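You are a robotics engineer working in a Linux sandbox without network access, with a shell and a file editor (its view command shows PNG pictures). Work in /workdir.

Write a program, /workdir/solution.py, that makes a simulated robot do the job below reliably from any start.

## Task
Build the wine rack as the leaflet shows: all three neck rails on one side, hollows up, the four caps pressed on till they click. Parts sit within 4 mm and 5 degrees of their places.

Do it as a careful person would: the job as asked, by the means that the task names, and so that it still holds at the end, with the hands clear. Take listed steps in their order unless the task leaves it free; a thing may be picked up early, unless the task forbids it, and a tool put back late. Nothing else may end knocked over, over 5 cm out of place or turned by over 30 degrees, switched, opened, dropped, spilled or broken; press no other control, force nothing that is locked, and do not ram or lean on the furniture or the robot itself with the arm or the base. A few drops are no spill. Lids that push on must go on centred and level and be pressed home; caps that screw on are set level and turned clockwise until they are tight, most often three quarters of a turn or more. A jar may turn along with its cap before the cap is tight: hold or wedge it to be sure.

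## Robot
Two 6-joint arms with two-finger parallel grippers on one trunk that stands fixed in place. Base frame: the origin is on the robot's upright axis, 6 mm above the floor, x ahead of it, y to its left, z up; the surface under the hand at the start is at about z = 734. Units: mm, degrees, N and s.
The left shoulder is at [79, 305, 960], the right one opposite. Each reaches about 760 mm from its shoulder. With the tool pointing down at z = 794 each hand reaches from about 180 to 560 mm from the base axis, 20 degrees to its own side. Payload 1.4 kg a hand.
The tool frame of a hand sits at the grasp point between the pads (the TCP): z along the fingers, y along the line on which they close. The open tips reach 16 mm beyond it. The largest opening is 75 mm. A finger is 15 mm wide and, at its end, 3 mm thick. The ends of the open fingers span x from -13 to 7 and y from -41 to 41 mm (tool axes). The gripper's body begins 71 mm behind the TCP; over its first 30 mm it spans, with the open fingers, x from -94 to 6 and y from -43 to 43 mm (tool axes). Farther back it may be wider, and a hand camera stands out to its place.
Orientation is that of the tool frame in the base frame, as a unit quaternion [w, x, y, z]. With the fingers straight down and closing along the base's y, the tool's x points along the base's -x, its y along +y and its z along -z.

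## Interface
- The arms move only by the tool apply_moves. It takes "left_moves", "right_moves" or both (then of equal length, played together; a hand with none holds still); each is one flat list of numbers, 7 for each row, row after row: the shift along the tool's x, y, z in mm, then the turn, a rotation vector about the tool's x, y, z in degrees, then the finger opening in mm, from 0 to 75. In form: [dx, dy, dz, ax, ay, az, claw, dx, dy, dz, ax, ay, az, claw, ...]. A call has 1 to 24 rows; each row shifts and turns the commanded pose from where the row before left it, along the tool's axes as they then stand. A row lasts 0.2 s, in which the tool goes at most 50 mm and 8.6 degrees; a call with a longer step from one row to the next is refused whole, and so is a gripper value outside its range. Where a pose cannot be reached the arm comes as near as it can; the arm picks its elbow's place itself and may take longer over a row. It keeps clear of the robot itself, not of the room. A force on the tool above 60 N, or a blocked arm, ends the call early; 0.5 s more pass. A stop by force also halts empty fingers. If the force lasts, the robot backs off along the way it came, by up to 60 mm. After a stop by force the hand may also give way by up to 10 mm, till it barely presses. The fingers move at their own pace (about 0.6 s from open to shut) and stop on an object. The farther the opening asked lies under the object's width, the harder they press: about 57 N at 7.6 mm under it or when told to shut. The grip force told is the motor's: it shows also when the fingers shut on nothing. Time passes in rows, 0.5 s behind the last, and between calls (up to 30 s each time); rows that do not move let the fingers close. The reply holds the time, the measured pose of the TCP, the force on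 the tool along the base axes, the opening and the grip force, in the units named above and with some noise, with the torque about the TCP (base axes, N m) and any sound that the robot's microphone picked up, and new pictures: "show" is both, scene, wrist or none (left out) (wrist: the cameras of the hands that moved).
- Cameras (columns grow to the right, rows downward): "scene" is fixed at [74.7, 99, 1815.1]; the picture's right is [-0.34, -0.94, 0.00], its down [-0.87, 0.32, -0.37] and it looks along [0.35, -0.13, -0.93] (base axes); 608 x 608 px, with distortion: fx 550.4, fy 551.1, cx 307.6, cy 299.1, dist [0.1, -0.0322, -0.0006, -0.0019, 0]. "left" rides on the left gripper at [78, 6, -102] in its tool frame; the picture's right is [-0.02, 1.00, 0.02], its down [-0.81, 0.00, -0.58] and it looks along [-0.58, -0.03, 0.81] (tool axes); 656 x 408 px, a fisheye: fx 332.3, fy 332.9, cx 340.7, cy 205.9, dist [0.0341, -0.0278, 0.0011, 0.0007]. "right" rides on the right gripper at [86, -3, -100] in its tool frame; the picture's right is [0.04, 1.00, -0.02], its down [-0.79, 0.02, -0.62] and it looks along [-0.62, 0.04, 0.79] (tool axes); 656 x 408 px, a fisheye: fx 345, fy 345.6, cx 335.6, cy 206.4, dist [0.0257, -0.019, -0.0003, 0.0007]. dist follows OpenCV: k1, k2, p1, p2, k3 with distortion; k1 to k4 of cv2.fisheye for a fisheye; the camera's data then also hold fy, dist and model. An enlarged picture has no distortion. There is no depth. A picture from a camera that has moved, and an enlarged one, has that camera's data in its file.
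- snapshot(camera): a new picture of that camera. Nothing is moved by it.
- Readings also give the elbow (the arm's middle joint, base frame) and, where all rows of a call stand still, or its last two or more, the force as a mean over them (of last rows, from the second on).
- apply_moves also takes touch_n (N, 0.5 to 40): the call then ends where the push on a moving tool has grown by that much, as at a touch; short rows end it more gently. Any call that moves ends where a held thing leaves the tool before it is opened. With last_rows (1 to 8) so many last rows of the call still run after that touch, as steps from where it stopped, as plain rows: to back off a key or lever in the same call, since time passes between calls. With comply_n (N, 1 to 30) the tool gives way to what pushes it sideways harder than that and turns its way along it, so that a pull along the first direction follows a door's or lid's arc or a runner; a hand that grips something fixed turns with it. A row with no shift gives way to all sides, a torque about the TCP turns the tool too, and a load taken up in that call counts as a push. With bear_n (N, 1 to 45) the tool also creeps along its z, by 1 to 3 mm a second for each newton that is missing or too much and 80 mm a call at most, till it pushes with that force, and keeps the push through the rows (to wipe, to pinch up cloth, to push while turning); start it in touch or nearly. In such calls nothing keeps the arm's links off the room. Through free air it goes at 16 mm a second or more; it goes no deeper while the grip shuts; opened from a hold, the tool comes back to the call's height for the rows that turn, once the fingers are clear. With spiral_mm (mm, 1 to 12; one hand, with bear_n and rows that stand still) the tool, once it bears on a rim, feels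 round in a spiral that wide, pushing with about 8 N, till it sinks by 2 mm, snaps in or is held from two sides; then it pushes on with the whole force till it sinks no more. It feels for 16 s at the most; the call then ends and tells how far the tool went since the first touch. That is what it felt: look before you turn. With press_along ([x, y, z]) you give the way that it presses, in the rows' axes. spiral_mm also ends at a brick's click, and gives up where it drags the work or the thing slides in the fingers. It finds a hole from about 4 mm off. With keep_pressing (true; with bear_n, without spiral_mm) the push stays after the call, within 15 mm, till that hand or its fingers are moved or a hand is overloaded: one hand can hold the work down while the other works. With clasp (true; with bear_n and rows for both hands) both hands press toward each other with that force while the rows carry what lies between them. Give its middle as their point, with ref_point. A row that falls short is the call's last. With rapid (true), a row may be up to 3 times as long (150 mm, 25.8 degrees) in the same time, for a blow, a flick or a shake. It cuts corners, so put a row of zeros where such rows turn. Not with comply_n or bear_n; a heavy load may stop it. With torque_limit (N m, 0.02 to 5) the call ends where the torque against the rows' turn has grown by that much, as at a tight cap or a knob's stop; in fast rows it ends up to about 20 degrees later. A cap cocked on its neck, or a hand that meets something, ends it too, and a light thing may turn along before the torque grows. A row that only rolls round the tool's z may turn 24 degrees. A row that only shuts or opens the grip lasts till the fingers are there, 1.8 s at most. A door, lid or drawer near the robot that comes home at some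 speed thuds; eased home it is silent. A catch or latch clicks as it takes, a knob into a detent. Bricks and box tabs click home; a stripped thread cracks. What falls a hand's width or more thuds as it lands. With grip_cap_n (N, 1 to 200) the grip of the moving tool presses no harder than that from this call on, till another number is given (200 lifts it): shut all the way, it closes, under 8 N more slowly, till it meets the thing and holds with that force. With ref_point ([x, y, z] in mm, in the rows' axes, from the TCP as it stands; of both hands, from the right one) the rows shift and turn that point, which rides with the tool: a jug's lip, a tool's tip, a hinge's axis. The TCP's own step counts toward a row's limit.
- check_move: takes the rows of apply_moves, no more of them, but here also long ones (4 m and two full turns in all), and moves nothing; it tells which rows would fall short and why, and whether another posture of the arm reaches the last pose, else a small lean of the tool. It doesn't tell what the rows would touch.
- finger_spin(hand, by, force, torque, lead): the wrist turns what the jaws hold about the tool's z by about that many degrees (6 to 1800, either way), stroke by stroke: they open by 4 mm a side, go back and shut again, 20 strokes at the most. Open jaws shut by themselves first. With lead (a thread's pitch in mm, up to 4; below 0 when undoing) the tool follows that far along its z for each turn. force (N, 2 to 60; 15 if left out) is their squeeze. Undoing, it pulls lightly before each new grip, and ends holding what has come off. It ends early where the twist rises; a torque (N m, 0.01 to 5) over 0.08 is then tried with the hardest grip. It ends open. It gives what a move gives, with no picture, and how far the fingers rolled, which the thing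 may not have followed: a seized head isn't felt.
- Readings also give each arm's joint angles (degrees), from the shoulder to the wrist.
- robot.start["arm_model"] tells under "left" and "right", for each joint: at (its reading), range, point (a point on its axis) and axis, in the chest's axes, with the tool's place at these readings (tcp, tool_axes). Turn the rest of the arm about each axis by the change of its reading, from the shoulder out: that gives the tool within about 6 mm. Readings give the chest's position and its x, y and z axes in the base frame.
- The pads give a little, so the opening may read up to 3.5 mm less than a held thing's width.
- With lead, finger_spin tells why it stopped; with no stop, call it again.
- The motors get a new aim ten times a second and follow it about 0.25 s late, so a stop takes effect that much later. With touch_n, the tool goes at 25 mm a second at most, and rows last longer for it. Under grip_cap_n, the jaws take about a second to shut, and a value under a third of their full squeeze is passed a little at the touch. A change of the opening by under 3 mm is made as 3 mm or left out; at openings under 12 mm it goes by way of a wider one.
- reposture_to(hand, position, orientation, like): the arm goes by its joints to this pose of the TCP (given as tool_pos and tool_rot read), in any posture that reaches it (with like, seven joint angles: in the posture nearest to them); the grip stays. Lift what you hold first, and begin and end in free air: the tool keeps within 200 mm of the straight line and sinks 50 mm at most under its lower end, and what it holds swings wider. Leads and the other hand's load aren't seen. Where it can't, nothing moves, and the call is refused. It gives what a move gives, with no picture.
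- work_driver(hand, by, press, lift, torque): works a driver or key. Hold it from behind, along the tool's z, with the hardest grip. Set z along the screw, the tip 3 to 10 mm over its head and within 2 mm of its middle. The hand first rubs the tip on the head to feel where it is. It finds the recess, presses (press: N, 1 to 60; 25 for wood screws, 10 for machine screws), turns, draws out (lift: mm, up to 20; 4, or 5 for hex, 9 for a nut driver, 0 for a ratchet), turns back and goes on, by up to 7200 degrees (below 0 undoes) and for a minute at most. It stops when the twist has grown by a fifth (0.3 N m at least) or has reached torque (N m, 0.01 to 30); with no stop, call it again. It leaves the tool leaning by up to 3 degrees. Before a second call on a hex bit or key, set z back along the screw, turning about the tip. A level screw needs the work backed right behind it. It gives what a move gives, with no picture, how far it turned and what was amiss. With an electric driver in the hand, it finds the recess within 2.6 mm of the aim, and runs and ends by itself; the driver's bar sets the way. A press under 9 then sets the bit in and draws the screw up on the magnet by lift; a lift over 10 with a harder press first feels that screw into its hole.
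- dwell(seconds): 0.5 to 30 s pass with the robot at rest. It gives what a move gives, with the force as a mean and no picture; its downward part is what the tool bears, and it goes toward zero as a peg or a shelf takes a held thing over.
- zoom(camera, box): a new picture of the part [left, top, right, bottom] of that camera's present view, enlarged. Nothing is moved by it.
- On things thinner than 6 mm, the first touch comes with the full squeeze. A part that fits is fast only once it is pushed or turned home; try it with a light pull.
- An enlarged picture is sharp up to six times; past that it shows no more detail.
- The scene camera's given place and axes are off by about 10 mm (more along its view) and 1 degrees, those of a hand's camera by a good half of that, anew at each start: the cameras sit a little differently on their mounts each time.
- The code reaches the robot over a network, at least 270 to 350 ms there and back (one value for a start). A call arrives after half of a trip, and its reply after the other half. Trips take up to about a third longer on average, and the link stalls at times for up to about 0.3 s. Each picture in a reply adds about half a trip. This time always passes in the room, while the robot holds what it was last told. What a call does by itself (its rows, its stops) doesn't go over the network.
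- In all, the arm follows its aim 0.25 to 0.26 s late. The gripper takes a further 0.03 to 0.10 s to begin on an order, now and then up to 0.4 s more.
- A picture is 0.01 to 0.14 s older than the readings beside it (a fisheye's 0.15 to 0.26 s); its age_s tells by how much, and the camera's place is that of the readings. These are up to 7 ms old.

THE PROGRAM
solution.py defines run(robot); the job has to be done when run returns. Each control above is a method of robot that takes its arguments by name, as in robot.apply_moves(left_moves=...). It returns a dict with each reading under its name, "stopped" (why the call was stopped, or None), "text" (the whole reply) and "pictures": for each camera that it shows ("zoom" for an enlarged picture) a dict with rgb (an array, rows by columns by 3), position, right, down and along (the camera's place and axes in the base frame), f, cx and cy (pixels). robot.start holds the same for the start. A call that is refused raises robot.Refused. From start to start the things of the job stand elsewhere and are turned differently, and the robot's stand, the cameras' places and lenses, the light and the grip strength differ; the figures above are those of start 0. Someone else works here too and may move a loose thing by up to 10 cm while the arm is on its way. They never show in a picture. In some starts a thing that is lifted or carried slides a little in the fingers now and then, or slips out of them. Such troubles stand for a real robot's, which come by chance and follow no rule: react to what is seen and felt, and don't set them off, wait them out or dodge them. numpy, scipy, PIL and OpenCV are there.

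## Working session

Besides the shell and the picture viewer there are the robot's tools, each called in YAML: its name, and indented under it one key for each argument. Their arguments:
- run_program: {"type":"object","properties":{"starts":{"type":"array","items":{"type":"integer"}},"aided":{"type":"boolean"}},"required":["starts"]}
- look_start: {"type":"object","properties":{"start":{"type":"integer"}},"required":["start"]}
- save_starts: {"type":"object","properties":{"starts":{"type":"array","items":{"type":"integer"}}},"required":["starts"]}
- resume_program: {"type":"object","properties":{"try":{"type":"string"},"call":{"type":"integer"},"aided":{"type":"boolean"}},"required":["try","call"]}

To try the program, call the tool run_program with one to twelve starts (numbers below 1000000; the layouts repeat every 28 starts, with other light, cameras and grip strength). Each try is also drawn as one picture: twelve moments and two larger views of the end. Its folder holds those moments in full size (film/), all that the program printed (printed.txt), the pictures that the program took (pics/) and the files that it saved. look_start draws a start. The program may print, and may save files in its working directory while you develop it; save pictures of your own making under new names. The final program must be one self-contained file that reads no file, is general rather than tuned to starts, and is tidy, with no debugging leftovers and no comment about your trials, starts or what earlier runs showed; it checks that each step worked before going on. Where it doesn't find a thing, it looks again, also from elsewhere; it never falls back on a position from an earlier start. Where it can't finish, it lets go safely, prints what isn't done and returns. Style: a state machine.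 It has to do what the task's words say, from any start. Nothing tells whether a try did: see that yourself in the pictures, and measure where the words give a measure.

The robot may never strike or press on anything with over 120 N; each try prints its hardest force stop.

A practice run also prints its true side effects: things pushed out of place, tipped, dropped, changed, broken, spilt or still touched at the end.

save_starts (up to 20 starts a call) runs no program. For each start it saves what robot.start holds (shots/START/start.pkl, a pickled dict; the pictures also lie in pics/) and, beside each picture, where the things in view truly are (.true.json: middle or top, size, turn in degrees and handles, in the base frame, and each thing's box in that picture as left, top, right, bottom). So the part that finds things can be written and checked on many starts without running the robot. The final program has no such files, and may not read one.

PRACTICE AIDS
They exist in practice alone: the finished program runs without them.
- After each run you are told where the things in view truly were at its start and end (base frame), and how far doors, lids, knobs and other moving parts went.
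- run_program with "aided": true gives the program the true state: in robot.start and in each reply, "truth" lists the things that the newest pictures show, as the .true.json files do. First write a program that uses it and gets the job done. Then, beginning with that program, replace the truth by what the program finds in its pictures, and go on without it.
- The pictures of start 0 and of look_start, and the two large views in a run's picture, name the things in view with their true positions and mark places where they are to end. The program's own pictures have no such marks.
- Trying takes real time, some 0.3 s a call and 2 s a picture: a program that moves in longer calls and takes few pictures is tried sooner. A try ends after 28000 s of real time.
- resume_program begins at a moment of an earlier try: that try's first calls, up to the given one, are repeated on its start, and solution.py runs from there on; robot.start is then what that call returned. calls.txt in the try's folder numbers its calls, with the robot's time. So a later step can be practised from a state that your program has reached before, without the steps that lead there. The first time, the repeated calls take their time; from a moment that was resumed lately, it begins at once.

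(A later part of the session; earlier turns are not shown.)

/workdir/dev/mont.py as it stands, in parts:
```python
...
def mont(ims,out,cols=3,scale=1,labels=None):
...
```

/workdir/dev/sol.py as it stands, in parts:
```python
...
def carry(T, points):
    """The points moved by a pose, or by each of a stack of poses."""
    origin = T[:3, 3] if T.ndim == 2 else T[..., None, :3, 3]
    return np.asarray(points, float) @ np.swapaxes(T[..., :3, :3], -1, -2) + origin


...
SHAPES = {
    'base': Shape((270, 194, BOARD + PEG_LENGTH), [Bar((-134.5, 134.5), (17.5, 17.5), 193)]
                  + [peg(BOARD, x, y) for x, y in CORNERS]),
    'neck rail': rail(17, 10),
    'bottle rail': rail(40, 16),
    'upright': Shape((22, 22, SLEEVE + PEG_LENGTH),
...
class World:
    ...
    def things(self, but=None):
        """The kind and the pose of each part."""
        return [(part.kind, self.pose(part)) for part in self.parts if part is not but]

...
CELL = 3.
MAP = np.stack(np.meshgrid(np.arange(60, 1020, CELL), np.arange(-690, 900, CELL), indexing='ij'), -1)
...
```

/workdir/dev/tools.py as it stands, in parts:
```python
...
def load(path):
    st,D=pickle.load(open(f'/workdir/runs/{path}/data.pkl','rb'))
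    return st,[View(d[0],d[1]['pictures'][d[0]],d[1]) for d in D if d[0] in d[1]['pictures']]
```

```bash
cd /workdir && cat src/60_plan.py
```

```text
# ---------------------------------------------------------------- planning

HOVER = 8.      # between a held part and what it is about to meet
NEVER = 1e3     # the cost of what can't be done

# How each kind is held: the height of the pinch on the part, the part's width there,
# how far from the fingertips it lies, and how far the part is lifted to be clear of its like.
HOLDS = {'neck rail': (20, 22, 13, 65), 'bottle rail': (20, 22, 13, 65), 'upright': (92, 12, 13, 145),
         'side tie': (7, 22, 6, 55), 'cap': (9, 26, 7, 55), 'base': (48, 12, 13, 55)}


def opening_for(kind, scale):
    return HOLDS[kind][1] * scale + 15


def grips_for(kind, scale, awkward=False):
    """Poses of the tool in a part's frame, and what each costs. Awkward ones serve only to fetch it."""
    height, _, depth, _ = HOLDS[kind]
    leans, places = [0], [0, -45, 45] if kind == 'side tie' else [0]
    if awkward and kind not in ROUND:
        leans, places = np.arange(-40, 41, 8), (SHAPES[kind].size[0] / 2 - 35) * np.array([0, -1, 1])
    tilt, lean, along = grid(np.arange(-35, 61 if kind in ('upright', 'base') else 41, 5), leans, places)
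    grips = (shift(along * scale, 0, height * scale) @ turn('x', lean) @ tool_pose(0, 0, 0, 0, tilt)
             @ shift(.36 * depth - .5, 0, depth - FINGER[0, 0]))
    tips = np.concatenate([finger_corners(sign, opening_for(kind, scale))[0] for sign in (-1, 1)])
    grips[:, 2, 3] += np.maximum(0, 2.5 - carry(grips, tips)[..., 2].min(1))
    return grips, ((tilt - 10) / 30) ** 2 + np.abs(lean) / 2 + np.abs(along) / 20


def turns_of(kind):
    """The turns about its upright axis that leave a part, or a peg of the base, the same to the fingers."""
    return turn('z', np.arange(0, 360, 180 if kind in (*RAILS, 'side tie') else 20))


def hand_balls(gap, mount):
    """Balls that fill the fingers, the gripper and the camera: x, y, z and radius in the tool frame."""
    balls = [(x, y, -86, 16) for x in (-78, -55, -32, -10) for y in (-28, 0, 28)]
    balls += [(-44, 0, z, 33) for z in (-115, -140, -166)]
    balls += [(*carry(mount, (0, 0, -10)), 23), (45, 0, -125, 18), (10, 0, -125, 18)]
    for z in (14.5, 9, 2, -6, -15, -26, -38, -52, -66):
        front, rear, thick = (np.interp(-z, -FINGER[:, 0], FINGER[:, k]) for k in (1, 2, 3))
        balls += [(x, sign * (gap + thick) / 2, z, thick / 2)
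                  for x in np.linspace(front - thick / 3, rear + thick / 3, 3) for sign in (-1, 1)]
    return np.array(balls)


def part_balls(kind, scale):
    """Balls that fill a part, in its own frame."""
    size = SHAPES[kind].size * scale
    radius = min(size) / 2
    x, y, z = grid(*(np.linspace(radius, length - radius, round(length / 20)) - length / 2 for length in size))
    return np.c_[x, y, z + size[2] / 2, np.full(len(x), max(radius, 11))]


@dataclass
class Errand:
    """One hand takes a part to a seat, or else to a spot on the table."""
    cost: float
    side: str
    part: Part
    grip: np.ndarray    # the tool in the part's frame
    goal: np.ndarray    # the part in the seat's frame, or over the table
    seat: Seat = None


@dataclass
class BaseMove:
    """Both hands slide the base through the poses of a sweep, once the blockers are out of its way."""
    sweep: np.ndarray
    blockers: list
    grips: dict


class Planner:
    """Finds grips, spots and ways that the arms can reach without touching anything."""

    def __init__(self, world, room):
        self.world, self.room = world, room

    def body(self, side, q, gap, held=None):
        """The middles and radii of balls that fill an arm at each of the postures q."""
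        links, balls = self.world.links(side, q), hand_balls(gap, self.world.mount(side))
        if held:
            load = part_balls(held.kind, self.world.scale)
            load[:, :3] = carry(inv(self.world.hand(side)) @ self.world.pose(held), load[:, :3])
            balls = np.r_[balls, load]
        arm = np.concatenate([np.linspace(a[:, :3, 3], b[:, :3, 3], n, False, axis=1)
                              for a, b, n in zip(links[1:], links[2:], (5, 6, 2))], 1)
        return np.concatenate([carry(links[6], balls[:, :3]), arm], 1), np.r_[balls[:, 3], [42] * 13]

    def other_arm(self, side):
        other, = set(SIDES) - {side}
        return self.body(other, joints_for(other, self.world.readings[other])[None], 40)

    @staticmethod
    def apart(one, other):
        """The gap between two arms' bodies, judged by their large balls and their fingertips."""
        (a, r), (b, s) = ((points[:, (radii > 15) | (radii < 2)], radii[(radii > 15) | (radii < 2)])
                          for points, radii in (one, other))
        squares = (a ** 2).sum(2)[:, :, None] + (b ** 2).sum(2)[:, None] - 2 * a @ np.swapaxes(b, 1, 2)
        return (np.sqrt(squares) - r[:, None] - s).min((1, 2))

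    def clearance(self, side, q, gap, things, held=None):
        """For each posture: the least room round the arm. Fingertips may come close to the table."""
        points, radii = self.body(side, q, gap, held)
        height = points[..., 2] - self.world.table
        distance = np.min([self.world.distance(points, things), SHELF.distance(points - SHELF_PLACE),
                           height + 12 * (radii < 4), np.maximum(on_map(self.room.holder, points), height - 35),
                           on_map(self.room.tall, points) + np.minimum(.2 * height, 25)], 0)
        return np.minimum((distance - radii).min(1), self.apart((points, radii), self.other_arm(side)) - 15)

    def strain(self, side, tools, lift):
        """The joints at each tool pose and on the way up from it, and the cost of nearing their limits."""
        q = self.world.joints(side, shift(z=np.array([0, .3, 1]) * lift) @ tools[..., None, :, :])
        room = joint_room(q).min(-1)
        cost = (np.maximum(0, 14 - room) / 8) ** 2 + (q[..., 0, 4] / 40) ** 2 + (q[..., 0, 5] / 120) ** 2
        return q, np.where(room > 2, cost, NEVER)

    def access(self, side, kind, poses, grips, things, lift=None):
        """For each pose of a part and each grip: the cost of getting there, and the part's best turn."""
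        turns = turns_of(kind)
        q, cost = self.strain(side, poses[:, None, None] @ turns @ grips[:, None], lift or HOLDS[kind][3])
        reached = cost < NEVER
        if reached.any():
            room = self.clearance(side, q[reached].reshape(-1, 6), opening_for(kind, self.world.scale), things)
            room = room.reshape(-1, 3).min(1)
            cost[reached] += np.where(room > 2, (np.maximum(0, 14 - room) / 6) ** 2, NEVER)
        return cost.min(2), turns[cost.argmin(2)]

    def seat_pose(self, seat, base=None):
        anchor = seat.anchor.copy()
        anchor[:3, 3] *= self.world.scale
        return (self.world.pose(self.world.parts[0]) if base is None else base) @ anchor

    def seat_lift(self, seat):
        return seat.depth * self.world.scale + HOVER + 3

    def placing(self, side, seat, grips):
        poses = self.seat_pose(seat)[None]
        cost, turns = self.access(side, seat.kind, poses, grips, self.world.things(), self.seat_lift(seat))
        return cost[0], turns[0]

    def picking(self, side, part, grips):
        cost, turns = self.access(side, part.kind, self.world.pose(part)[None], grips, self.world.things(but=part))
        return cost[0], turns[0]

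    def direct(self, parts, seat):
        """For each part, the best errand that takes it straight to the seat."""
        grips, price = grips_for(seat.kind, self.world.scale)
        errands = []
        for side in SIDES:
            place, ends = self.placing(side, seat, grips)
            fit = np.flatnonzero(place < NEVER)
            for part in parts if len(fit) else ():
                pick, starts = self.picking(side, part, grips[fit])
                cost = pick + (place + price)[fit]
                i = cost.argmin()
                errands.append(Errand(cost[i], side, part, starts[i] @ grips[fit[i]], ends[fit[i]] @ inv(starts[i]), seat))
        return [errand for errand in errands if errand.cost < NEVER]

    def spots(self, kind, things, count):
        """Poses on the table with room round them for a part."""
        x, y, yaw = self.world.random.uniform((210, -480, 0), (560, 620, 180), (3000, 3)).T
        poses = shift(x, y, self.world.table) @ turn('z', yaw)
        points = carry(poses, part_balls(kind, self.world.scale)[:, :3])
        room = np.min([self.world.distance(points, things)]
                      + [on_map(values, points) for values in (self.room.rim + 10, self.room.holder, self.room.tall)], 0)
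        return poses[room.min(1) > 40][:count]

    def detour(self, part, seats, base=None, ghosts=()):
        """The best errand to a spot from which the part can go on to one of the seats; None if there is none."""
        kind, things = part.kind, self.world.things(but=part)
        spots = self.spots(kind, things + list(ghosts), 40 if kind in ROUND else 120)
        grips, price = (values[::2] for values in grips_for(kind, self.world.scale))
        onward = np.full(len(spots), NEVER)
        for side in SIDES:
            poses = np.array([self.seat_pose(seat, base) for seat in seats])
            place = price + self.access(side, kind, poses, grips, things, self.seat_lift(seats[0]))[0].min(0)
            fit = np.argsort(place)[:3]
            pick = self.access(side, kind, spots, grips[fit], things + list(ghosts))[0]
            onward = np.minimum(onward, (pick + place[fit]).min(1))
        best = np.argsort(onward)[:30]
        spots, onward, errands = spots[best], onward[best], []
        grips, price = grips_for(kind, self.world.scale, awkward=True)
        for side in SIDES if len(spots) else ():
            pick, starts = self.picking(side, part, grips)
            fit = np.argsort(pick + price)[:6]
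            put, ends = self.access(side, kind, spots, grips[fit], things)
            cost = put + (pick + price)[fit] + onward[:, None]
            i, j = np.unravel_index(cost.argmin(), cost.shape)
            start = starts[fit[j]]
            goal = shift(z=-self.world.table) @ spots[i] @ ends[i, j] @ inv(start)
            errands.append(Errand(cost[i, j], side, part, start @ grips[fit[j]], goal))
        return min((errand for errand in errands if errand.cost < NEVER), key=lambda e: e.cost, default=None)

    def stand_cost(self, bases, seats):
        """How hard the seats are to reach for each pose of the base, with a little for changing hands."""
        cost = np.zeros(len(bases))
        for seat in seats:
            grips, price = grips_for(seat.kind, self.world.scale)
            costs = []
            for side in SIDES:
                balls = hand_balls(40, self.world.mount(side))
                low = (carry(grips, balls[:, :3])[..., 2] - balls[:, 3])[:, balls[:, 3] > 10].min(1)
                usable = np.flatnonzero(low > (RAIL + 8 if seat.kind in RAILS else 10))
                usable = usable[-1:5:-2] if seat.kind in ROUND else usable[np.r_[0, -1:-len(usable):-3]]
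                tools = self.seat_pose(seat, bases[cost < NEVER])[:, None, None] @ turns_of(seat.kind) @ grips[usable, None]
                changes = (side == 'left') != (seat.kind in RAILS)
                costs.append((self.strain(side, tools, self.seat_lift(seat))[1].min(2) + price[usable]).min(1) + changes)
            cost[cost < NEVER] += np.min(costs, 0)
        return cost

    def base_move(self, seats):
        """Where the base should stand to have the seats in reach, and how to get it there; None to leave it."""
        world, base = self.world, self.world.parts[0]
        start = world.pose(base)
        moves = world.random.uniform((290, -100, -50), (470, 330, 50), (4000, 3)) - (*start[:2, 3], 0)
        moves[0] = 0
        x, y, yaw = np.moveaxis(np.linspace(0, moves, 7, axis=1), 2, 0)
        sweeps = shift(x, y) @ start @ turn('z', yaw)
        plan = np.transpose(grid(np.linspace(-.5, .5, 7), np.linspace(-.5, .5, 5), [0])) * SHAPES['base'].size
        points = carry(sweeps[:, 1:], plan * world.scale)
        room = np.minimum(on_map(self.room.holder, points), on_map(self.room.tall, points)).min(2)
        overhang = np.maximum(0, -on_map(self.room.rim, points[:, -1]).min(1))
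        possible = (room > np.linspace(6, 25, 6)).all(1) & (overhang < 25) & (points[:, -1, :, 0].min(1) > 195)
        possible[0] = True
        sweeps, cost = sweeps[possible][:600], (overhang / 8 + norm(moves * (.01, .01, .04)) + 4 * moves.any(1))[possible][:600]
        met = np.array([SHAPES['base'].solids[0].distance(
            carry(inv(sweeps[:, 1:]) @ world.pose(part), part_balls(part.kind, world.scale)[:, :3]) / world.scale
        ).min((1, 2)) < 21 for part in world.parts[1:]])
        met[:, 0] = False
        cost += 3 * met.sum(0) + self.stand_cost(sweeps[:, -1], seats)
        print('stand',len(sweeps),cost[0].round(1),np.sort(cost)[[0,5,20]])
        for i in itertools.takewhile(lambda i: i > 0 and cost[i] < NEVER, np.argsort(cost)[:40]):
            blockers = list(itertools.compress(world.parts[1:], met[:, i]))
            things = [(part.kind, world.pose(part)) for part in world.parts[1:] if part not in blockers]
            grips = self.two_hands(sweeps[i, ::2], things)
            if grips:
                return BaseMove(sweeps[i], blockers, grips)
        return None

    def two_hands(self, sweep, things):
        """For each hand a grip on a peg of the base that serves all along the sweep; None if there is none."""
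        grips, price = (values[7::2] for values in grips_for('base', self.world.scale))
        pegs = shift(*np.transpose(CORNERS) * self.world.scale)
        grips = (pegs[:, None, None] @ turns_of('base')[:, None] @ grips).reshape(-1, 4, 4)
        options = []
        for side in SIDES:
            q, cost = self.strain(side, sweep @ grips[:, None], HOLDS['base'][3])
            cost = cost.max(1) + np.resize(price, len(cost))
            for i, pose in enumerate(sweep):
                fit = np.flatnonzero(cost < NEVER)
                cost[fit] += NEVER * (self.clearance(side, q[fit, i, 0], 40, things + [('base', pose)]) < 10)
            options.append([(cost[i], grips[i], self.body(side, q[i, :, ::2].reshape(-1, 6), 40))
                            for i in np.flatnonzero(cost < NEVER)])
        for left, right in sorted(itertools.product(*options), key=lambda pair: pair[0][0] + pair[1][0])[:3000]:
            if self.apart(left[2], right[2]) > 30:
                return {'left': left[1], 'right': right[1]}
        return None

    def way(self, side, goal, gap, held=None):
        """Postures between which the joints can go straight, from here to a pose of the tool."""
        world, things = self.world, self.world.things(but=held)
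        ends = np.array([world.hand(side), goal])
        raised = world.joints(side, shift(z=np.arange(0, 250, 35))[:, None] @ ends)
        if not np.isfinite(raised[0]).all():
            raise Trouble('a pose is out of reach')
        radius, z, tilt, share, roll = world.random.uniform((150, 830, 0, -.2, -.3), (500, 1150, 60, 1.2, 1.3), (150, 5)).T
        extra = joints_for(side, tool_pose(FOOT[side][0] + radius, FOOT[side][1], z, 0, tilt))
        extra[:, [0, 5]] = raised[0, 0, [0, 5]] + np.c_[share, roll] * (raised[0, 1] - raised[0, 0])[[0, 5]]
        nodes = np.r_[raised.reshape(-1, 6)[2:], extra]
        nodes = np.r_[raised[0], nodes[joint_room(nodes) > 1]]
        tight = self.clearance(side, raised[0], gap, things, held) - 1.5

        def free(q):
            away = norm((q[:, None] - raised[0]) * JOINT_TRAVEL)
            return self.clearance(side, q, gap, things, held) > np.minimum((tight + .1 * away).min(1), 20)

        nodes = nodes[free(nodes) | (np.arange(len(nodes)) < 2)]
        lengths = norm((nodes[:, None] - nodes) * JOINT_TRAVEL) + 30
        checked = set()
        for _ in range(600):
            before = dijkstra(lengths, indices=1, return_predecessors=True)[1]
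            if before[0] < 0:
                break
            path = [0]
            while path[-1] != 1:
                path.append(before[path[-1]])
            for i, j in set(zip(path, path[1:])) - checked:
                checked.add((i, j))
                if not free(np.linspace(nodes[i], nodes[j], int(lengths[i, j] / 12) + 1)[1:-1]).all():
                    lengths[i, j] = lengths[j, i] = np.inf
            if np.isfinite(lengths[path[:-1], path[1:]]).all():
                return nodes[path]
        raise Trouble('there is no clear way for the arm')
```

```bash
cd /workdir && cat src/50_find.py src/70_arms.py src/80_job.py dev/t14.py dev/build.py dev/tools.py
```

```text
# ---------------------------------------------------------------- finding the parts

CELL = 3.
MAP = np.stack(np.meshgrid(np.arange(60, 1020, CELL), np.arange(-690, 900, CELL), indexing='ij'), -1)
ON_TABLE = np.array([1, 1, 0, 0, 0, .5])    # how a thing that lies on the table can be off
HOLDER_HEIGHT = 8.                          # of the plate that the uprights come on


def table_redness(views):
    """The redness under which one camera shows the table, its least red large area."""
    counts, bins = np.histogram(np.concatenate([view.redness[view.open] for view in views]), 150, (-1.2, .3))
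    counts = ndimage.gaussian_filter1d(counts.astype(float), 3)
    peaks = (counts == ndimage.maximum_filter1d(counts, 15)) & (counts > .15 * counts.max())
    return bins[np.argmax(peaks)] + .13


def cover_map(world, views, height):
    """For each cell: 0 where bare table shows, 1 where only unknown things do, NaN where nothing does."""
    points = np.dstack([MAP, np.full(MAP.shape[:2], world.table + height)]).astype(np.float32)
    shown = [view.lookup(view.open * (1 + view.bare.astype(np.uint8)), view.project(points)) for view in views]
    cover = np.where(np.max(shown, 0) == 2, 0, np.nan).astype(np.float32)
    cover[MAP[..., 0] < SHELF.high[0] + 20] = np.nan
    for value, code in ((0, 2), (1, 1)):
        for view, codes in zip(views, shown):
            ask = np.isnan(cover) & (codes == code)
            ask[ask] = ~world.hidden(view.pose[:3, 3], points[ask])
            cover[ask] = value
    return cover


def on_map(values, points):
    i = np.clip((points[..., :2] - MAP[0, 0]) / CELL + .5, 0, np.array(values.shape) - 1).astype(int)
    return values[i[..., 0], i[..., 1]]


def distance_to(cells):
    """Signed distance of each cell from a region of the map."""
    outer, inner = (cv2.distanceTransform(c.astype(np.uint8), cv2.DIST_L2, 5) for c in (~cells, cells))
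    return CELL * np.clip(outer - inner, -1e3, 1e3)


def box_mean(image, length, width, yaw):
    """The mean of a map over a turned rectangle round each cell."""
    n = int(np.hypot(length, width) / 2 / CELL)
    offsets = CELL * np.stack(np.mgrid[-n:n + 1, -n:n + 1], -1) @ turn('z', yaw)[:2, :2]
    kernel = (np.abs(offsets) <= (length / 2, width / 2)).all(-1).astype(np.float32)
    return cv2.filter2D(image, -1, kernel / kernel.sum())


def footprints(cover, size, yaws, rim):
    """For each yaw and cell: the cover inside a rectangle of this size, and in a band round it."""
    inner, tight, wide = (np.array([box_mean(cover, *(size + extra), yaw) for yaw in yaws])
                          for extra in (-rim, rim, 3 * rim))
    share = float(np.prod(size + rim) / np.prod(size + 3 * rim))
    return inner, (wide - share * tight) / (1 - share)


def edge_score(kind, poses, scale, views, pieces, smeared):
    """For each pose of a part: how much of its outline lies on edges of the pictures."""
    edges = SHAPES[kind].edges
    found = expected = 0
    for view in views:
        in_camera = inv(view.pose) @ poses
        eyes = -(in_camera[:, None, :3, 3] @ in_camera[:, :3, :3])[:, 0] / scale
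        shown, bounding = visible_pieces(edges, eyes, view.focal[0])
        sums = np.cumsum(shown * (.5 + .5 * bounding) * norm(edges[:, 1]))
        ends = sums[len(edges) - 1::len(edges)]
        lengths = np.diff(ends, prepend=0)
        picks = np.searchsorted(sums, ends[:, None] - lengths[:, None] * (np.arange(pieces) + .5) / pieces)
        middle, step = (edges[:, k][picks % len(edges)] * scale for k in (0, 1))
        uv = view.pixels(carry(in_camera, middle))
        direction = view.pixels(carry(in_camera, middle + unit(step))) - uv
        weight = view.lookup(view.open, uv) * norm(direction) / pieces
        found += (weight * view.edge_support(uv, direction, smeared)).sum(1)
        expected += weight.sum(1)
    return found / (expected + .1)


def climb(world, kind, pose, views):
    """Nudges a pose on the table to where its outline fits best. Gives the score and the pose."""
    for width in (5, 2, 1.2, .7, .35):
        x, y, yaw = np.c_[np.zeros(3), width * world.random.normal(size=(3, 40))]
        if width > 2 and kind not in ROUND:
            (x, y), yaw = 2 * x * pose[:2, :1], 0
        tries = shift(*pose[:2, 3]) @ shift(x, y) @ turn('z', yaw / 2) @ shift(*-pose[:2, 3]) @ pose
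        score = edge_score(kind, tries, world.scale, views, 100, width > 1.5)
        pose = tries[score.argmax()]
    return score.max(), pose


def guess_base(world, view):
    """The large rectangle with bare table round it that is most like the base: score and pose."""
    yaws = np.arange(0, 180, 6)
    cover = np.nan_to_num(cover_map(world, [view], BOARD), nan=.55)
    inside, around = footprints(cover, SHAPES['base'].size[:2] * world.scale, yaws, 24)
    score = (2 * inside - around - 1)[:, ::2, ::2]
    k, i, j = np.unravel_index(np.argsort(-score, axis=None)[:1500], score.shape)
    poses = shift(*MAP[2 * i, 2 * j].T, world.table) @ turn('z', yaws[k])
    score = score[k, i, j] + edge_score('base', poses, world.scale, [view], 80, True)
    return score.max(), poses[score.argmax()]


def search(world, kinds, views, cover, lift=0.):
    """Yields (score, pose, kind) for parts of these kinds on the covered cells, the clearest first."""
    size = SHAPES[kinds[0]].size[:2] * world.scale
    yaws = np.arange(0, 180, 180 if kinds[0] in ROUND else 3)
    inside, around = footprints(np.nan_to_num(cover, nan=.8), size, yaws, 8)
    k, i, j = np.nonzero((inside > .88) & ((around < .85) | (lift > 0)))
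    some = np.argsort(around[k, i, j] + world.random.random(len(k)))[:20000]
    poses = shift(*MAP[i[some], j[some]].T, world.table + lift) @ turn('z', yaws[k[some]])
    poses = poses[world.distance(poses[:, :3, 3] + 10 * Z, world.things()) > 7]
    score = np.concatenate([[]] + [edge_score(kinds[0], poses[n:n + 2000], world.scale, views, 24, True)
                                   for n in range(0, len(poses), 2000)])
    while len(poses):
        best = score.argmax()
        fit = max(((*climb(world, kind, poses[best], views), kind) for kind in kinds), key=lambda f: f[0])
        yield fit
        apart = (np.abs(carry(inv(fit[1]), poses[:, :3, 3])[:, :2]) > .9 * size).any(1)
        apart[best] = False
        poses, score = poses[apart], score[apart]


class Room:
    """Distance maps of what is not a part: the table's rim, the uprights' holder, and tall things."""

    def __init__(self, cover, uprights):
        regions, _ = ndimage.label(distance_to(cover == 0) < -8)
        sizes = np.bincount(regions.ravel())
        bare = MAP[(regions > 0) & (sizes[regions] > .05 * sizes[1:].max())]
        corners = cv2.boxPoints(cv2.minAreaRect(bare.astype(np.float32)))
        middles = (corners + np.roll(corners, 1, 0)) / 2
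        normals = unit(middles - corners.mean(0))
        beyond = MAP @ normals.T - (middles * normals).sum(1) - 8
        self.rim = -beyond.max(-1)
        large = distance_to(distance_to((cover == 1) & (self.rim > 0)) < -33) < 38
        cells = np.zeros(cover.shape, bool)
        for place in uprights:
            cells |= norm(MAP - place[:2]) < 75
        self.holder = distance_to(ndimage.binary_opening(cells & (cover != 0) & (self.rim > 0), np.ones((15, 15))))
        self.tall = np.minimum(distance_to(large & (cover != 0) & ~cells), 30 - beyond[..., normals[:, 1].argmax()])


def calibrate_cameras(world, views):
    """Fits the fingers in the mean of each camera's pictures, where all else is washed out."""
    for side in SIDES:
        own = [view for view in views if view.side == side]
        mean = copy.copy(own[0])
        mean.rgb, mean.gap = np.mean([view.rgb for view in own], 0), np.mean([view.gap for view in own])
        world.mounts[side] = inv(mean.reading) @ mean.pose
        world.observe(mean)
        for view in own:
            view.mask_hand(world.mount(side))
        world.table_redness[side] = table_redness(own)
        for view in own:
            world.prepare(view)


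def find_base(world, views):
    """Finds the base with each hand's camera, and by it the errors of both arms. None if it doesn't show."""
    twins = []
    for side in SIDES:
        world.parts.clear()
        guesses = sorted(((*guess_base(world, view), view) for view in views if view.side == side),
                         key=lambda guess: -guess[0])
        twins.append(world.add('base', guesses[0][1], 25 * ON_TABLE))
        for doubt, (_, _, view) in itertools.product((12, 4), guesses):
            world.observe(view, doubt)
    world.fuse(*twins)
    for side in SIDES:
        length, share = np.transpose([world.observe(view)[twins[1]] for view in views if view.side == side])
        if length @ share <= .6 * length.sum():
            return None
    return twins[1]


def lacking(world, kinds):
    return sum(KIT[kind] for kind in kinds) - sum(part.kind in kinds for part in world.parts)


def find_parts(world, views):
    """Adds the parts of the kit that are still lacking and show in the views. Gives the room round them."""
    for kinds in (RAILS, ('upright',), ('side tie',), ('cap',), ()):
        cover = cover_map(world, views, 4)
        room = Room(cover, [world.pose(part)[:3, 3] for part in world.parts if part.kind == 'upright'])
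        if not lacking(world, kinds):
            continue
        lift = HOLDER_HEIGHT * (kinds == ('upright',))
        cover[(room.rim < -10) | (room.tall < 5) & (kinds[0] in ('side tie', 'cap'))] = 0
        if lift:
            cover *= cover_map(world, views, SLEEVE)
        fits = itertools.islice(search(world, kinds, views, cover, lift), lacking(world, kinds) + 3)
        for score, pose, kind in sorted(fits, key=lambda fit: -fit[0]):
            if score > .42 and lacking(world, (kind,)):
                world.add(kind, pose, 1.5 * ON_TABLE + np.array([0, 0, 1, .4, .4, 0]) * (lift > 0))
                world.parts[-1].score = score
    return room
# ---------------------------------------------------------------- driving the arms

class Trouble(Exception):
    """A step did not go as planned."""


class Arms:
    """Sends rows to the robot, and keeps track of what each hand was told and what it reads."""

    def __init__(self, robot, world):
        self.robot, self.world, self.reply = robot, world, robot.start
        self.command = dict(world.readings)
        self.opening = {side: 75. for side in SIDES}

    def gap(self, side):
        return self.reply[side + '_finger_gap']

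    def force(self, side):
        return np.array(self.reply.get(side + '_mean force', self.reply[side + '_force']))

    def send(self, paths, rest=2, show='none', **options):
        """Leads the command of each given hand through its poses, one to a row. Tells why it stopped."""
        rows = {}
        for side, poses in paths.items():
            poses = [self.command[side], *poses]
            steps = [untwist(inv(a) @ b) for a, b in zip(poses, poses[1:])] + [np.zeros(6)] * rest
            rows[side] = np.c_[steps, np.full(len(steps), self.opening[side])]
            self.command[side] = poses[-1]
        chunks = np.array_split(np.arange(len(steps)), -(-len(steps) // 24))
        for chunk in chunks:
            self.reply = self.robot.apply_moves(
                **{side + '_moves': rows[side][chunk].ravel().tolist() for side in rows},
                show=show if chunk is chunks[-1] else 'none', **options)
            for side in SIDES:
                self.world.moved(side, read_pose(self.reply, side))
            why = self.reply['stopped'] or ('out of reach' in self.reply['text'] and 'a pose was out of reach')
            if why:
                self.command.update({side: self.world.readings[side] for side in paths})
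                return why
        return None

    def line(self, side, goal, step=40):
        """The rows' poses on the straight way from the present command to a goal."""
        return between(self.command[side], goal, step)

    def view(self, side):
        """What the hand's camera shows now."""
        pictures = self.reply['pictures'] if side in self.reply['pictures'] else \
            self.robot.snapshot(camera=side)['pictures']
        return View(side, pictures.pop(side), self.reply)
# ---------------------------------------------------------------- the job

# Hand poses for the first look round, for the left hand: x, y, z, yaw, tilt.
SURVEY = [(260, 330, 985, 0, 0), (250, 360, 985, 60, 0), (350, 350, 980, 70, 0), (400, 340, 970, 0, 3),
          (420, 150, 980, -25, 12), (280, 130, 985, -20, 0), (340, 150, 980, -90, 0), (300, 340, 980, -80, 0)]
PARKED = {side: tool_pose(110, 445 * sign, 1000, 70 * sign) for side, sign in SIDES.items()}


def run(robot):
    import pickle
    world = World({side: read_pose(robot.start, side) for side in SIDES})
    arms = Arms(robot, world)
    D = []
    def go(side, pose, **kw):
        why = arms.send({side: arms.line(side, pose)}, **kw)
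        print(side, why, untwist(inv(pose) @ world.readings[side]).round(1), joints_for(side, pose).round())
    go('right', PARKED['right'])
    for side, sign in SIDES.items():
        for pose in SURVEY:
            go(side, tool_pose(*pose * np.array([1, sign, 1, sign, 1])), show='wrist')
            D.append((side, arms.reply, ''))
        go(side, tool_pose(260, 330 * sign, 985))
        go(side, PARKED[side])
    pickle.dump((robot.start, D), open('data.pkl', 'wb'))
    print('\n' * 3000)
from tools import *
def tiltof(g): return round(np.degrees(np.arcsin(np.clip(-g[2,0],-1,1)))),round(np.degrees(np.arcsin(g[2,1]))),round(g[0,3])
for n in map(int,sys.argv[1:]):
  try:
    w,room=pickle.load(open(f'world{n}.pkl','rb'));pl=Planner(w,room);S=leaflet();t=time.time();log=[]
    for h in SIDES: w.moved(h,PARKED[h])
    def sethand(h,T): w.readings[h]=links_at(h,w.joints(h,T))[6]
    def do(e,lift):
        other,=set(SIDES)-{e.side}
        if norm(w.readings[other][:3,3]-PARKED[other][:3,3])>30: pl.way(other,w.hand_frame(other,PARKED[other])[0],40);w.readings[other]=PARKED[other]
        k=e.part.kind;T=w.pose(e.part)@e.grip;o=opening_for(k,w.scale)
        a=pl.way(e.side,shift(z=55)@T,o);sethand(e.side,shift(z=HOLDS[k][3])@T);w.attach(e.part,e.side,inv(e.grip))
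        goal=(pl.seat_pose(e.seat) if e.seat else shift(z=w.table))@e.goal
        b=pl.way(e.side,shift(z=lift)@goal@e.grip,o-15,e.part);sethand(e.side,shift(z=lift)@goal@e.grip)
        if e.seat: w.attach(e.part,w.parts[0],e.seat.anchor@e.goal);e.seat.part=e.part
        else: w.lay(e.part,goal,0)
        log.append(f"{'' if e.seat else '~'}{k[0]}{e.side[0].upper()}{e.cost:.0f}:{tiltof(e.grip)[0] if e.seat else tiltof(e.grip)}")
    m=pl.base_move(S[4]+S[5]+S[6]);B=w.pose(w.parts[0]);log.append(f'{time.time()-t:.0f}s')
    allseats=sum(S,[])
    if m:
        log.append(f'move {B[:2,3].round()} {heading(B)%180:.0f} -> {m.sweep[-1][:2,3].round()} {heading(m.sweep[-1])%180:.0f} {[b.kind for b in m.blockers]}');B=m.sweep[-1]
    ghosts=[(s.kind,pl.seat_pose(s,B)) for s in allseats]
    if m:
        for p in m.blockers: do(pl.detour(p,[s for s in allseats if s.kind==p.kind],B,ghosts+[('base',T) for T in m.sweep]),HOLDS[p.kind][3])
        w.lay(w.parts[0],B,0)
    for p in w.parts:
        if p.kind in('cap','side tie'):
            g=grips_for(p.kind,w.scale)[0]
            if min(pl.access(h,p.kind,w.pose(p)[None],g,w.things(p)+ghosts)[0].min() for h in SIDES)>6:
                do(pl.detour(p,[s for s in allseats if s.kind==p.kind],B,ghosts),HOLDS[p.kind][3])
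    log.append('|')
    for step in S:
        for seat in sorted(step,key=lambda s:-pl.seat_pose(s)[0,3]):
            for tries in range(3):
                loose=sorted([p for p in w.parts if p.kind==seat.kind and p.holder=='table'],key=lambda p:norm(w.pose(p)[:2,3]-B[:2,3]))
                E=pl.direct(loose,seat)
                if E: do(min(E,key=lambda e:e.cost+loose.index(e.part)),pl.seat_lift(seat));break
                e=next(filter(None,(pl.detour(p,[seat]) for p in loose)));do(e,HOLDS[seat.kind][3])
            else: log.append('FAIL')
    print(n,round(time.time()-t),' '.join(log),flush=True)
  except Exception as ex:
    import traceback
    print(n,' '.join(log),'EXC',repr(ex),[f.lineno for f in traceback.extract_tb(ex.__traceback__)],flush=True)
import glob,sys
src='\n\n'.join(open(f).read().strip('\n')+'\n' for f in sorted(glob.glob('/workdir/src/*.py')))
open('/workdir/dev/sol.py','w').write(src)
if len(sys.argv)>1:
    tail=''.join('\n\n'+open(f'/workdir/dev/{"debug_tail" if a=="dbg" else a}.py').read() for a in sys.argv[1:] if a!='final')
    open('/workdir/solution.py','w').write(src+tail)
import os
os.environ['OMP_NUM_THREADS']=os.environ['OPENBLAS_NUM_THREADS']='1'
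from sol import *
import pickle,json,time,sys
from mont import mont
np.set_printoptions(suppress=True,precision=2,linewidth=200)
KIND={'wine rack base':'base','rack upright':'upright'}
def truth(n):
    T={}
    for c in ['scene','left','right']:
        for t in json.load(open(f'/workdir/shots/{n%28}/pics/000_{c}.true.json'))['things']: T[(t['name'],tuple(t['centre']))]=t
    T=list(T.values())
    s=np.mean([t['size'][0]/SHAPES[KIND.get(t['name'],t['name'])].size[0] for t in T if 'upr' not in t['name']])
    return [(KIND.get(t['name'],t['name']),shift(*t['centre'][:2],t['foot_top_z'][0])@turn('z',t['yaw'])) for t in T],s
def drawo(rgb,uv,d,z=1.5,gamma=.7):
    im=cv2.resize((255*(rgb/255.)**gamma).astype(np.uint8),None,fx=z,fy=z,interpolation=cv2.INTER_CUBIC)
    for u,t in zip(uv,d):
        a,b=((u-t*.7+.5)*z-.5)*16,((u+t*.7+.5)*z-.5)*16
        cv2.line(im,tuple(a.astype(int)),tuple(b.astype(int)),(0,255,255),1,cv2.LINE_AA,4)
    return im
def draw(w,v,z=1.5):
    o=w.outline(v);return drawo(v.rgb,o.uv,o.direction,z)
def load(path):
    st,D=pickle.load(open(f'/workdir/runs/{path}/data.pkl','rb'))
    return st,[View(d[0],d[1]['pictures'][d[0]],d[1]) for d in D if d[0] in d[1]['pictures']]
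```

View /workdir/start0/pics/000_scene.png

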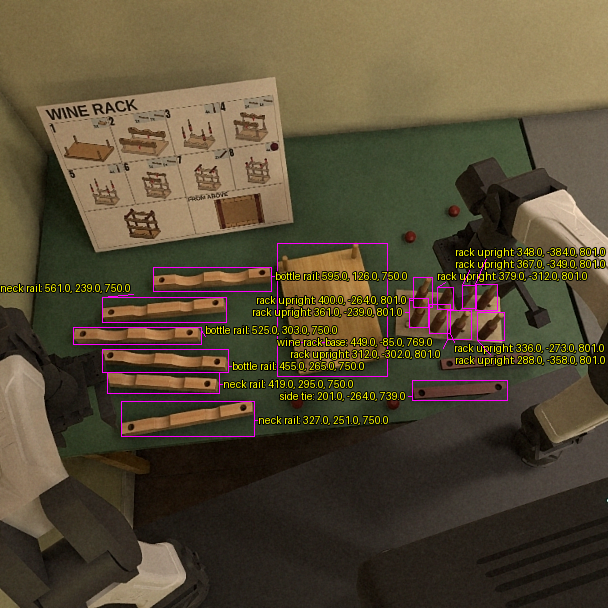

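```bash
cd /workdir && ls runs | tail -30; ls runs/009_start35; cat dev/t13.py dev/mont.py dev/t12.py
```

```text
003_start16
005_start16
006_start16
007_start1
007_start12
007_start17
007_start8
008_start0
008_start1
008_start12
008_start14
008_start17
008_start19
008_start2
008_start23
008_start26
008_start7
009_start28
009_start29
009_start30
009_start31
009_start32
009_start33
009_start34
009_start35
009_start36
009_start37
calls.txt
data.pkl
film
film.png
pics
printed.txt
solution.py
from tools import *
w,room=pickle.load(open('world2.pkl','rb'));w.x[:]=0;w.x[SCALE]=.04;w.x[TABLE]=8
pl=Planner(w,room);S=leaflet()
def G(kind,leans):
    tilt,along,lean=grid(np.arange(-35,31 if 'rail' in kind else 36,5),[0] if kind=='cap' else [0,-45,45],leans if kind=='side tie' else [0])
    h,_,d,_=HOLDS[kind]
    return shift(along,0,h+2)@turn('x',lean)@tool_pose(0,0,0,0,tilt)@shift(.36*d-.5,0,d-16),((tilt-5)/35)**2+(along!=0)+abs(lean)*.3
xs,ys=np.arange(300,481,30),np.arange(-60,321,40)
for yaw in (0,30,60,90,120,150):
  rows=[str(x) for x in xs]
  for leans in([0],[0,-12,12]):
    x,y=grid(xs,ys);B=shift(x,y,w.table)@turn('z',yaw);tot=0;tr=0;why=np.array([' ']*len(x))
    for seat in S[5]+S[4]+S[6]:
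        g,price=G(seat.kind,leans)
        turns=turn('z',np.arange(0,360,20 if seat.kind=='cap' else 180))
        c=[(pl.strain(h,pl.seat_pose(seat,B)[:,None,None]@turns@g[:,None],pl.seat_lift(seat)-4)[1].min(2)+price).min(1) for h in SIDES]
        tot=tot+np.min(c,0);tr=tr+(c[0]>=NEVER)*('rail' in seat.kind);why[np.min(c,0)>=NEVER]=seat.kind.split()[-1][0]
    for i,xx in enumerate(xs): rows[i]+=' | '+''.join(f' {c} ' if t>=NEVER else f'{t:2.0f}'+' *#'[k] for t,k,c in zip(*(a.reshape(len(xs),-1)[i] for a in(tot,tr,why))))
  print('yaw',yaw,ys);print('\n'.join(rows))
st,_=load('009_start28');print([j['range'] for j in st['arm_model']['left']['joints']] if 'joints' in st['arm_model']['left'] else st['arm_model']['left'])
import sys,numpy as np
from PIL import Image,ImageDraw
def mont(ims,out,cols=3,scale=1,labels=None):
    ims=[Image.fromarray(i) if isinstance(i,np.ndarray) else Image.open(i).convert('RGB') for i in ims]
    ims=[i.resize((int(i.width*scale),int(i.height*scale)),Image.LANCZOS) for i in ims]
    w=max(i.width for i in ims);h=max(i.height for i in ims)
    W=Image.new('RGB',(w*min(cols,len(ims)),h*((len(ims)+cols-1)//cols)))
    for k,i in enumerate(ims):
        if labels: ImageDraw.Draw(i).text((3,3),str(labels[k]),fill=(255,255,0))
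        W.paste(i,((k%cols)*w,(k//cols)*h))
    W.save(out)
if __name__=='__main__':
    mont(sys.argv[3:],'/workdir/v/a.png',int(sys.argv[1]),float(sys.argv[2]),[a.split('/')[-1] for a in sys.argv[3:]])
from tools import *
import glob,copy
ims=[]
for p in (sorted(glob.glob('/workdir/runs/009*'))+[f'008_start{n}' for n in (12,14,17,19,23,26)])[int(sys.argv[1])::2]:
    n=int(p.split('start')[1]);st,V=load(p.split('/')[-1]);P,s=truth(n);B=[T for k,T in P if k=='base'][0]
    t=time.time()
    w=World({h:read_pose(st,h) for h in SIDES})
    calibrate_cameras(w,[v for v in V if v.gap>70])
    for v in V: w.prepare(v)
    base=find_base(w,V);t1=time.time()-t
    room=find_parts(w,V)
    A=[w.observe(v) for v in V]
    G=min((B@turn('z',a)@inv(w.pose(base)) for a in(0,180)),key=lambda T:abs(heading(T)))
    print(n%28,round(t1),round(time.time()-t),len(w.parts),round(w.scale-s,3),round(min(q.score for q in w.parts[1:]),2),round(w.table-B[2,3],1),untwist(G),np.round(max(min([norm((G@w.pose(q))[:2,3]-Q[:2,3]) for kk,Q in P if kk==q.kind and kk!='side tie'] or [0]) for q in w.parts),1),flush=True)
    pickle.dump((w,room),open(f'world{n%28}.pkl','wb'))
    D=w.distance(np.dstack([MAP,0*room.rim+w.table+10]),w.parts)
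    im=np.dstack([room.tall<0,(room.rim>0)*.3,room.holder<0])+(D<0)[...,None]
    ims.append((im.clip(0,1)*255).astype(np.uint8)[::-1,::-1])
pickle.dump(ims,open(f'/tmp/ims{sys.argv[1]}.pkl','wb'))
```

```bash
cd /workdir && sed -i 's/if self.apart(left\[2\], right\[2\]) > 30:/if self.apart(left[2], right[2]).min() > 30:/' src/60_plan.py && python dev/build.py && cd dev && (timeout 550 python t14.py 0 1 2 3 4 5 6 7 > /tmp/a.txt 2>&1 & timeout 550 python t14.py 8 9 12 14 17 19 23 26 > /tmp/b.txt 2>&1; wait; cat /tmp/a.txt /tmp/b.txt)
```

```text
stand 600 1000.0 [14.21 15.56 17.29]
0 2s move [446. -85.] 172 -> [409. -40.] 145 [] | nL3:5 bL4:10 uL1:45 EXC Trouble('there is no clear way for the arm') [37, 10, 1232]
stand 419 1000.0 [22.76 23.72 24.97]
1 1s move [612. -10.] 11 -> [360.  38.] 144 ['cap', 'cap'] ~cR0:(10, 0, -3) ~cR0:(10, 0, -2) | bL2:0 nL2:0 uL1:35 EXC Trouble('there is no clear way for the arm') [37, 10, 1232]
stand 600 1000.0 [20.38 21.55 23.87]
2 1s move [445.  78.] 176 -> [386.  70.] 8 [] EXC AttributeError("'NoneType' object has no attribute 'side'") [30, 9]
stand 600 1000.0 [14.81 15.11 16.44]
3 2s move [405.  87.] 84 -> [329.  51.] 95 [] EXC AttributeError("'NoneType' object has no attribute 'side'") [30, 9]
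stand 600 1007.5 [18.45 19.79 22.35]
4 2s move [403. 187.] 177 -> [383. 177.] 12 [] ~cL1:(30, 0, -5) ~cL1:(40, 0, -7) EXC AttributeError("'NoneType' object has no attribute 'side'") [30, 9]
stand 600 1000.0 [22.11 23.78 44.52]
5 0s move [407.  87.] 82 -> [355.  76.] 113 ['bottle rail'] EXC AttributeError("'NoneType' object has no attribute 'side'") [24, 9]
stand 600 1004.7 [13.42 14.08 15.9 ]
6 2s move [475.   1.] 170 -> [387. -47.] 128 [] EXC AttributeError("'NoneType' object has no attribute 'side'") [30, 9]
stand 600 1000.0 [1000.03 1013.7  1014.17]
7 0s | EXC StopIteration() [38]
stand 600 1000.0 [  26.82 1004.51 1007.67]
8 0s move [472.  31.] 72 -> [412.  34.] 114 ['side tie'] ~sR1:(5, 0, -3) EXC AttributeError("'NoneType' object has no attribute 'side'") [30, 9]
stand 600 1003.2 [21.51 22.94 27.02]
9 1s move [433.  86.] 158 -> [373.  43.] 118 ['side tie'] ~sR1:(10, 0, -3) ~cL1:(40, 0, -6) | nL2:0 bL2:0 uR1:25 EXC Trouble('there is no clear way for the arm') [37, 12, 1232]
stand 600 1003.4 [16.77 17.37 18.7 ]
12 2s move [431.  69.] 173 -> [378. 102.] 7 [] ~cL5:(40, 0, -7) EXC AttributeError("'NoneType' object has no attribute 'side'") [30, 9]
stand 569 1000.0 [19.63 19.81 20.26]
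14 1s move [389. 312.] 87 -> [368. 227.] 118 [] ~cL0:(15, 0, -4) ~cL0:(10, 0, -4) ~cL1:(35, 0, -7) EXC AttributeError("'NoneType' object has no attribute 'side'") [30, 9]
stand 600 1000.0 [19.73 20.18 22.22]
17 1s move [399. 217.] 87 -> [399. 193.] 114 [] ~cL3:(-5, 0, 1) ~cL0:(15, 0, -4) | nL3:0 bL2:0 uL0:20 uL0:20 uR0:25 uR1:40 EXC Trouble('there is no clear way for the arm') [37, 10, 1232]
stand 264 1000.0 [24.2  28.32 34.26]
19 0s move [338. 228.] 101 -> [363. 234.] 120 ['cap'] ~cL0:(10, 0, -4) ~cL1:(40, 0, -7) | nL2:0 bL1:0 uL0:15 uL0:20 uL0:20 uL1:30 nL0:5 bL0:5 uL1:30 uL1:35 EXC Trouble('there is no clear way for the arm') [37, 10, 1232]
stand 600 1000.0 [  31.56   46.11 1011.04]
23 0s move [547.  58.] 90 -> [387.  34.] 114 ['neck rail', 'cap', 'cap'] ~nL2:(0, 0, 4) ~cR0:(10, 0, -2) ~cR0:(10, 0, -3) | nL1:5 bL1:0 uR1:30 uR1:40 EXC Trouble('there is no clear way for the arm') [37, 12, 1232]
stand 600 1000.0 [18.6  20.86 24.02]
26 1s move [423. 150.] 109 -> [350. 143.] 107 [] EXC AttributeError("'NoneType' object has no attribute 'side'") [30, 9]
```

```bash
cd /workdir && cat >> dev/tools.py <<'EOF'
COL={'base':(200,160,60),'neck rail':(255,120,120),'bottle rail':(255,200,120),'upright':(255,255,255),'side tie':(120,200,255),'cap':(255,0,255)}
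def topdown(w,room,ghosts=(),z=1.6,pts=None):
    im=(np.dstack([(room.tall<0)*.5,(room.rim>0)*.25,(room.holder<0)*.7])*255).astype(np.uint8)
    im=cv2.resize(im,None,fx=z,fy=z,interpolation=cv2.INTER_NEAREST)
    P=lambda p:(((np.asarray(p)[...,:2]-MAP[0,0])/CELL+.5)*z)[...,::-1].round().astype(np.int32)
    for things,g in((w.things(),0),(ghosts,1)):
        for k,T in things:
            b=carry(T,SHAPES[k].box*w.scale)[[0,2,6,4]]
            cv2.polylines(im,[P(b)],True,(0,255,0) if g else COL[k],1)
    cv2.polylines(im,[P([(60,-458),(156,-458),(156,458),(60,458)])],False,(128,128,128))
    if pts is not None:
        for p in P(pts): cv2.circle(im,tuple(map(int,p)),1,(255,255,0),-1)
    return np.ascontiguousarray(im[:int(250*z),int(30*z):int(490*z)][::-1,::-1])
EOF
cd dev && cat > t15.py <<'EOF'
from tools import *
ns=list(map(int,sys.argv[1:]))
mont([topdown(*pickle.load(open(f'world{n}.pkl','rb')),z=1.1) for n in ns],'/workdir/v/a.png',3,1,ns)
EOF
python t15.py 0 2 3 4 5 6 7 8 12 14 23 26
```

```text
(no output)
```

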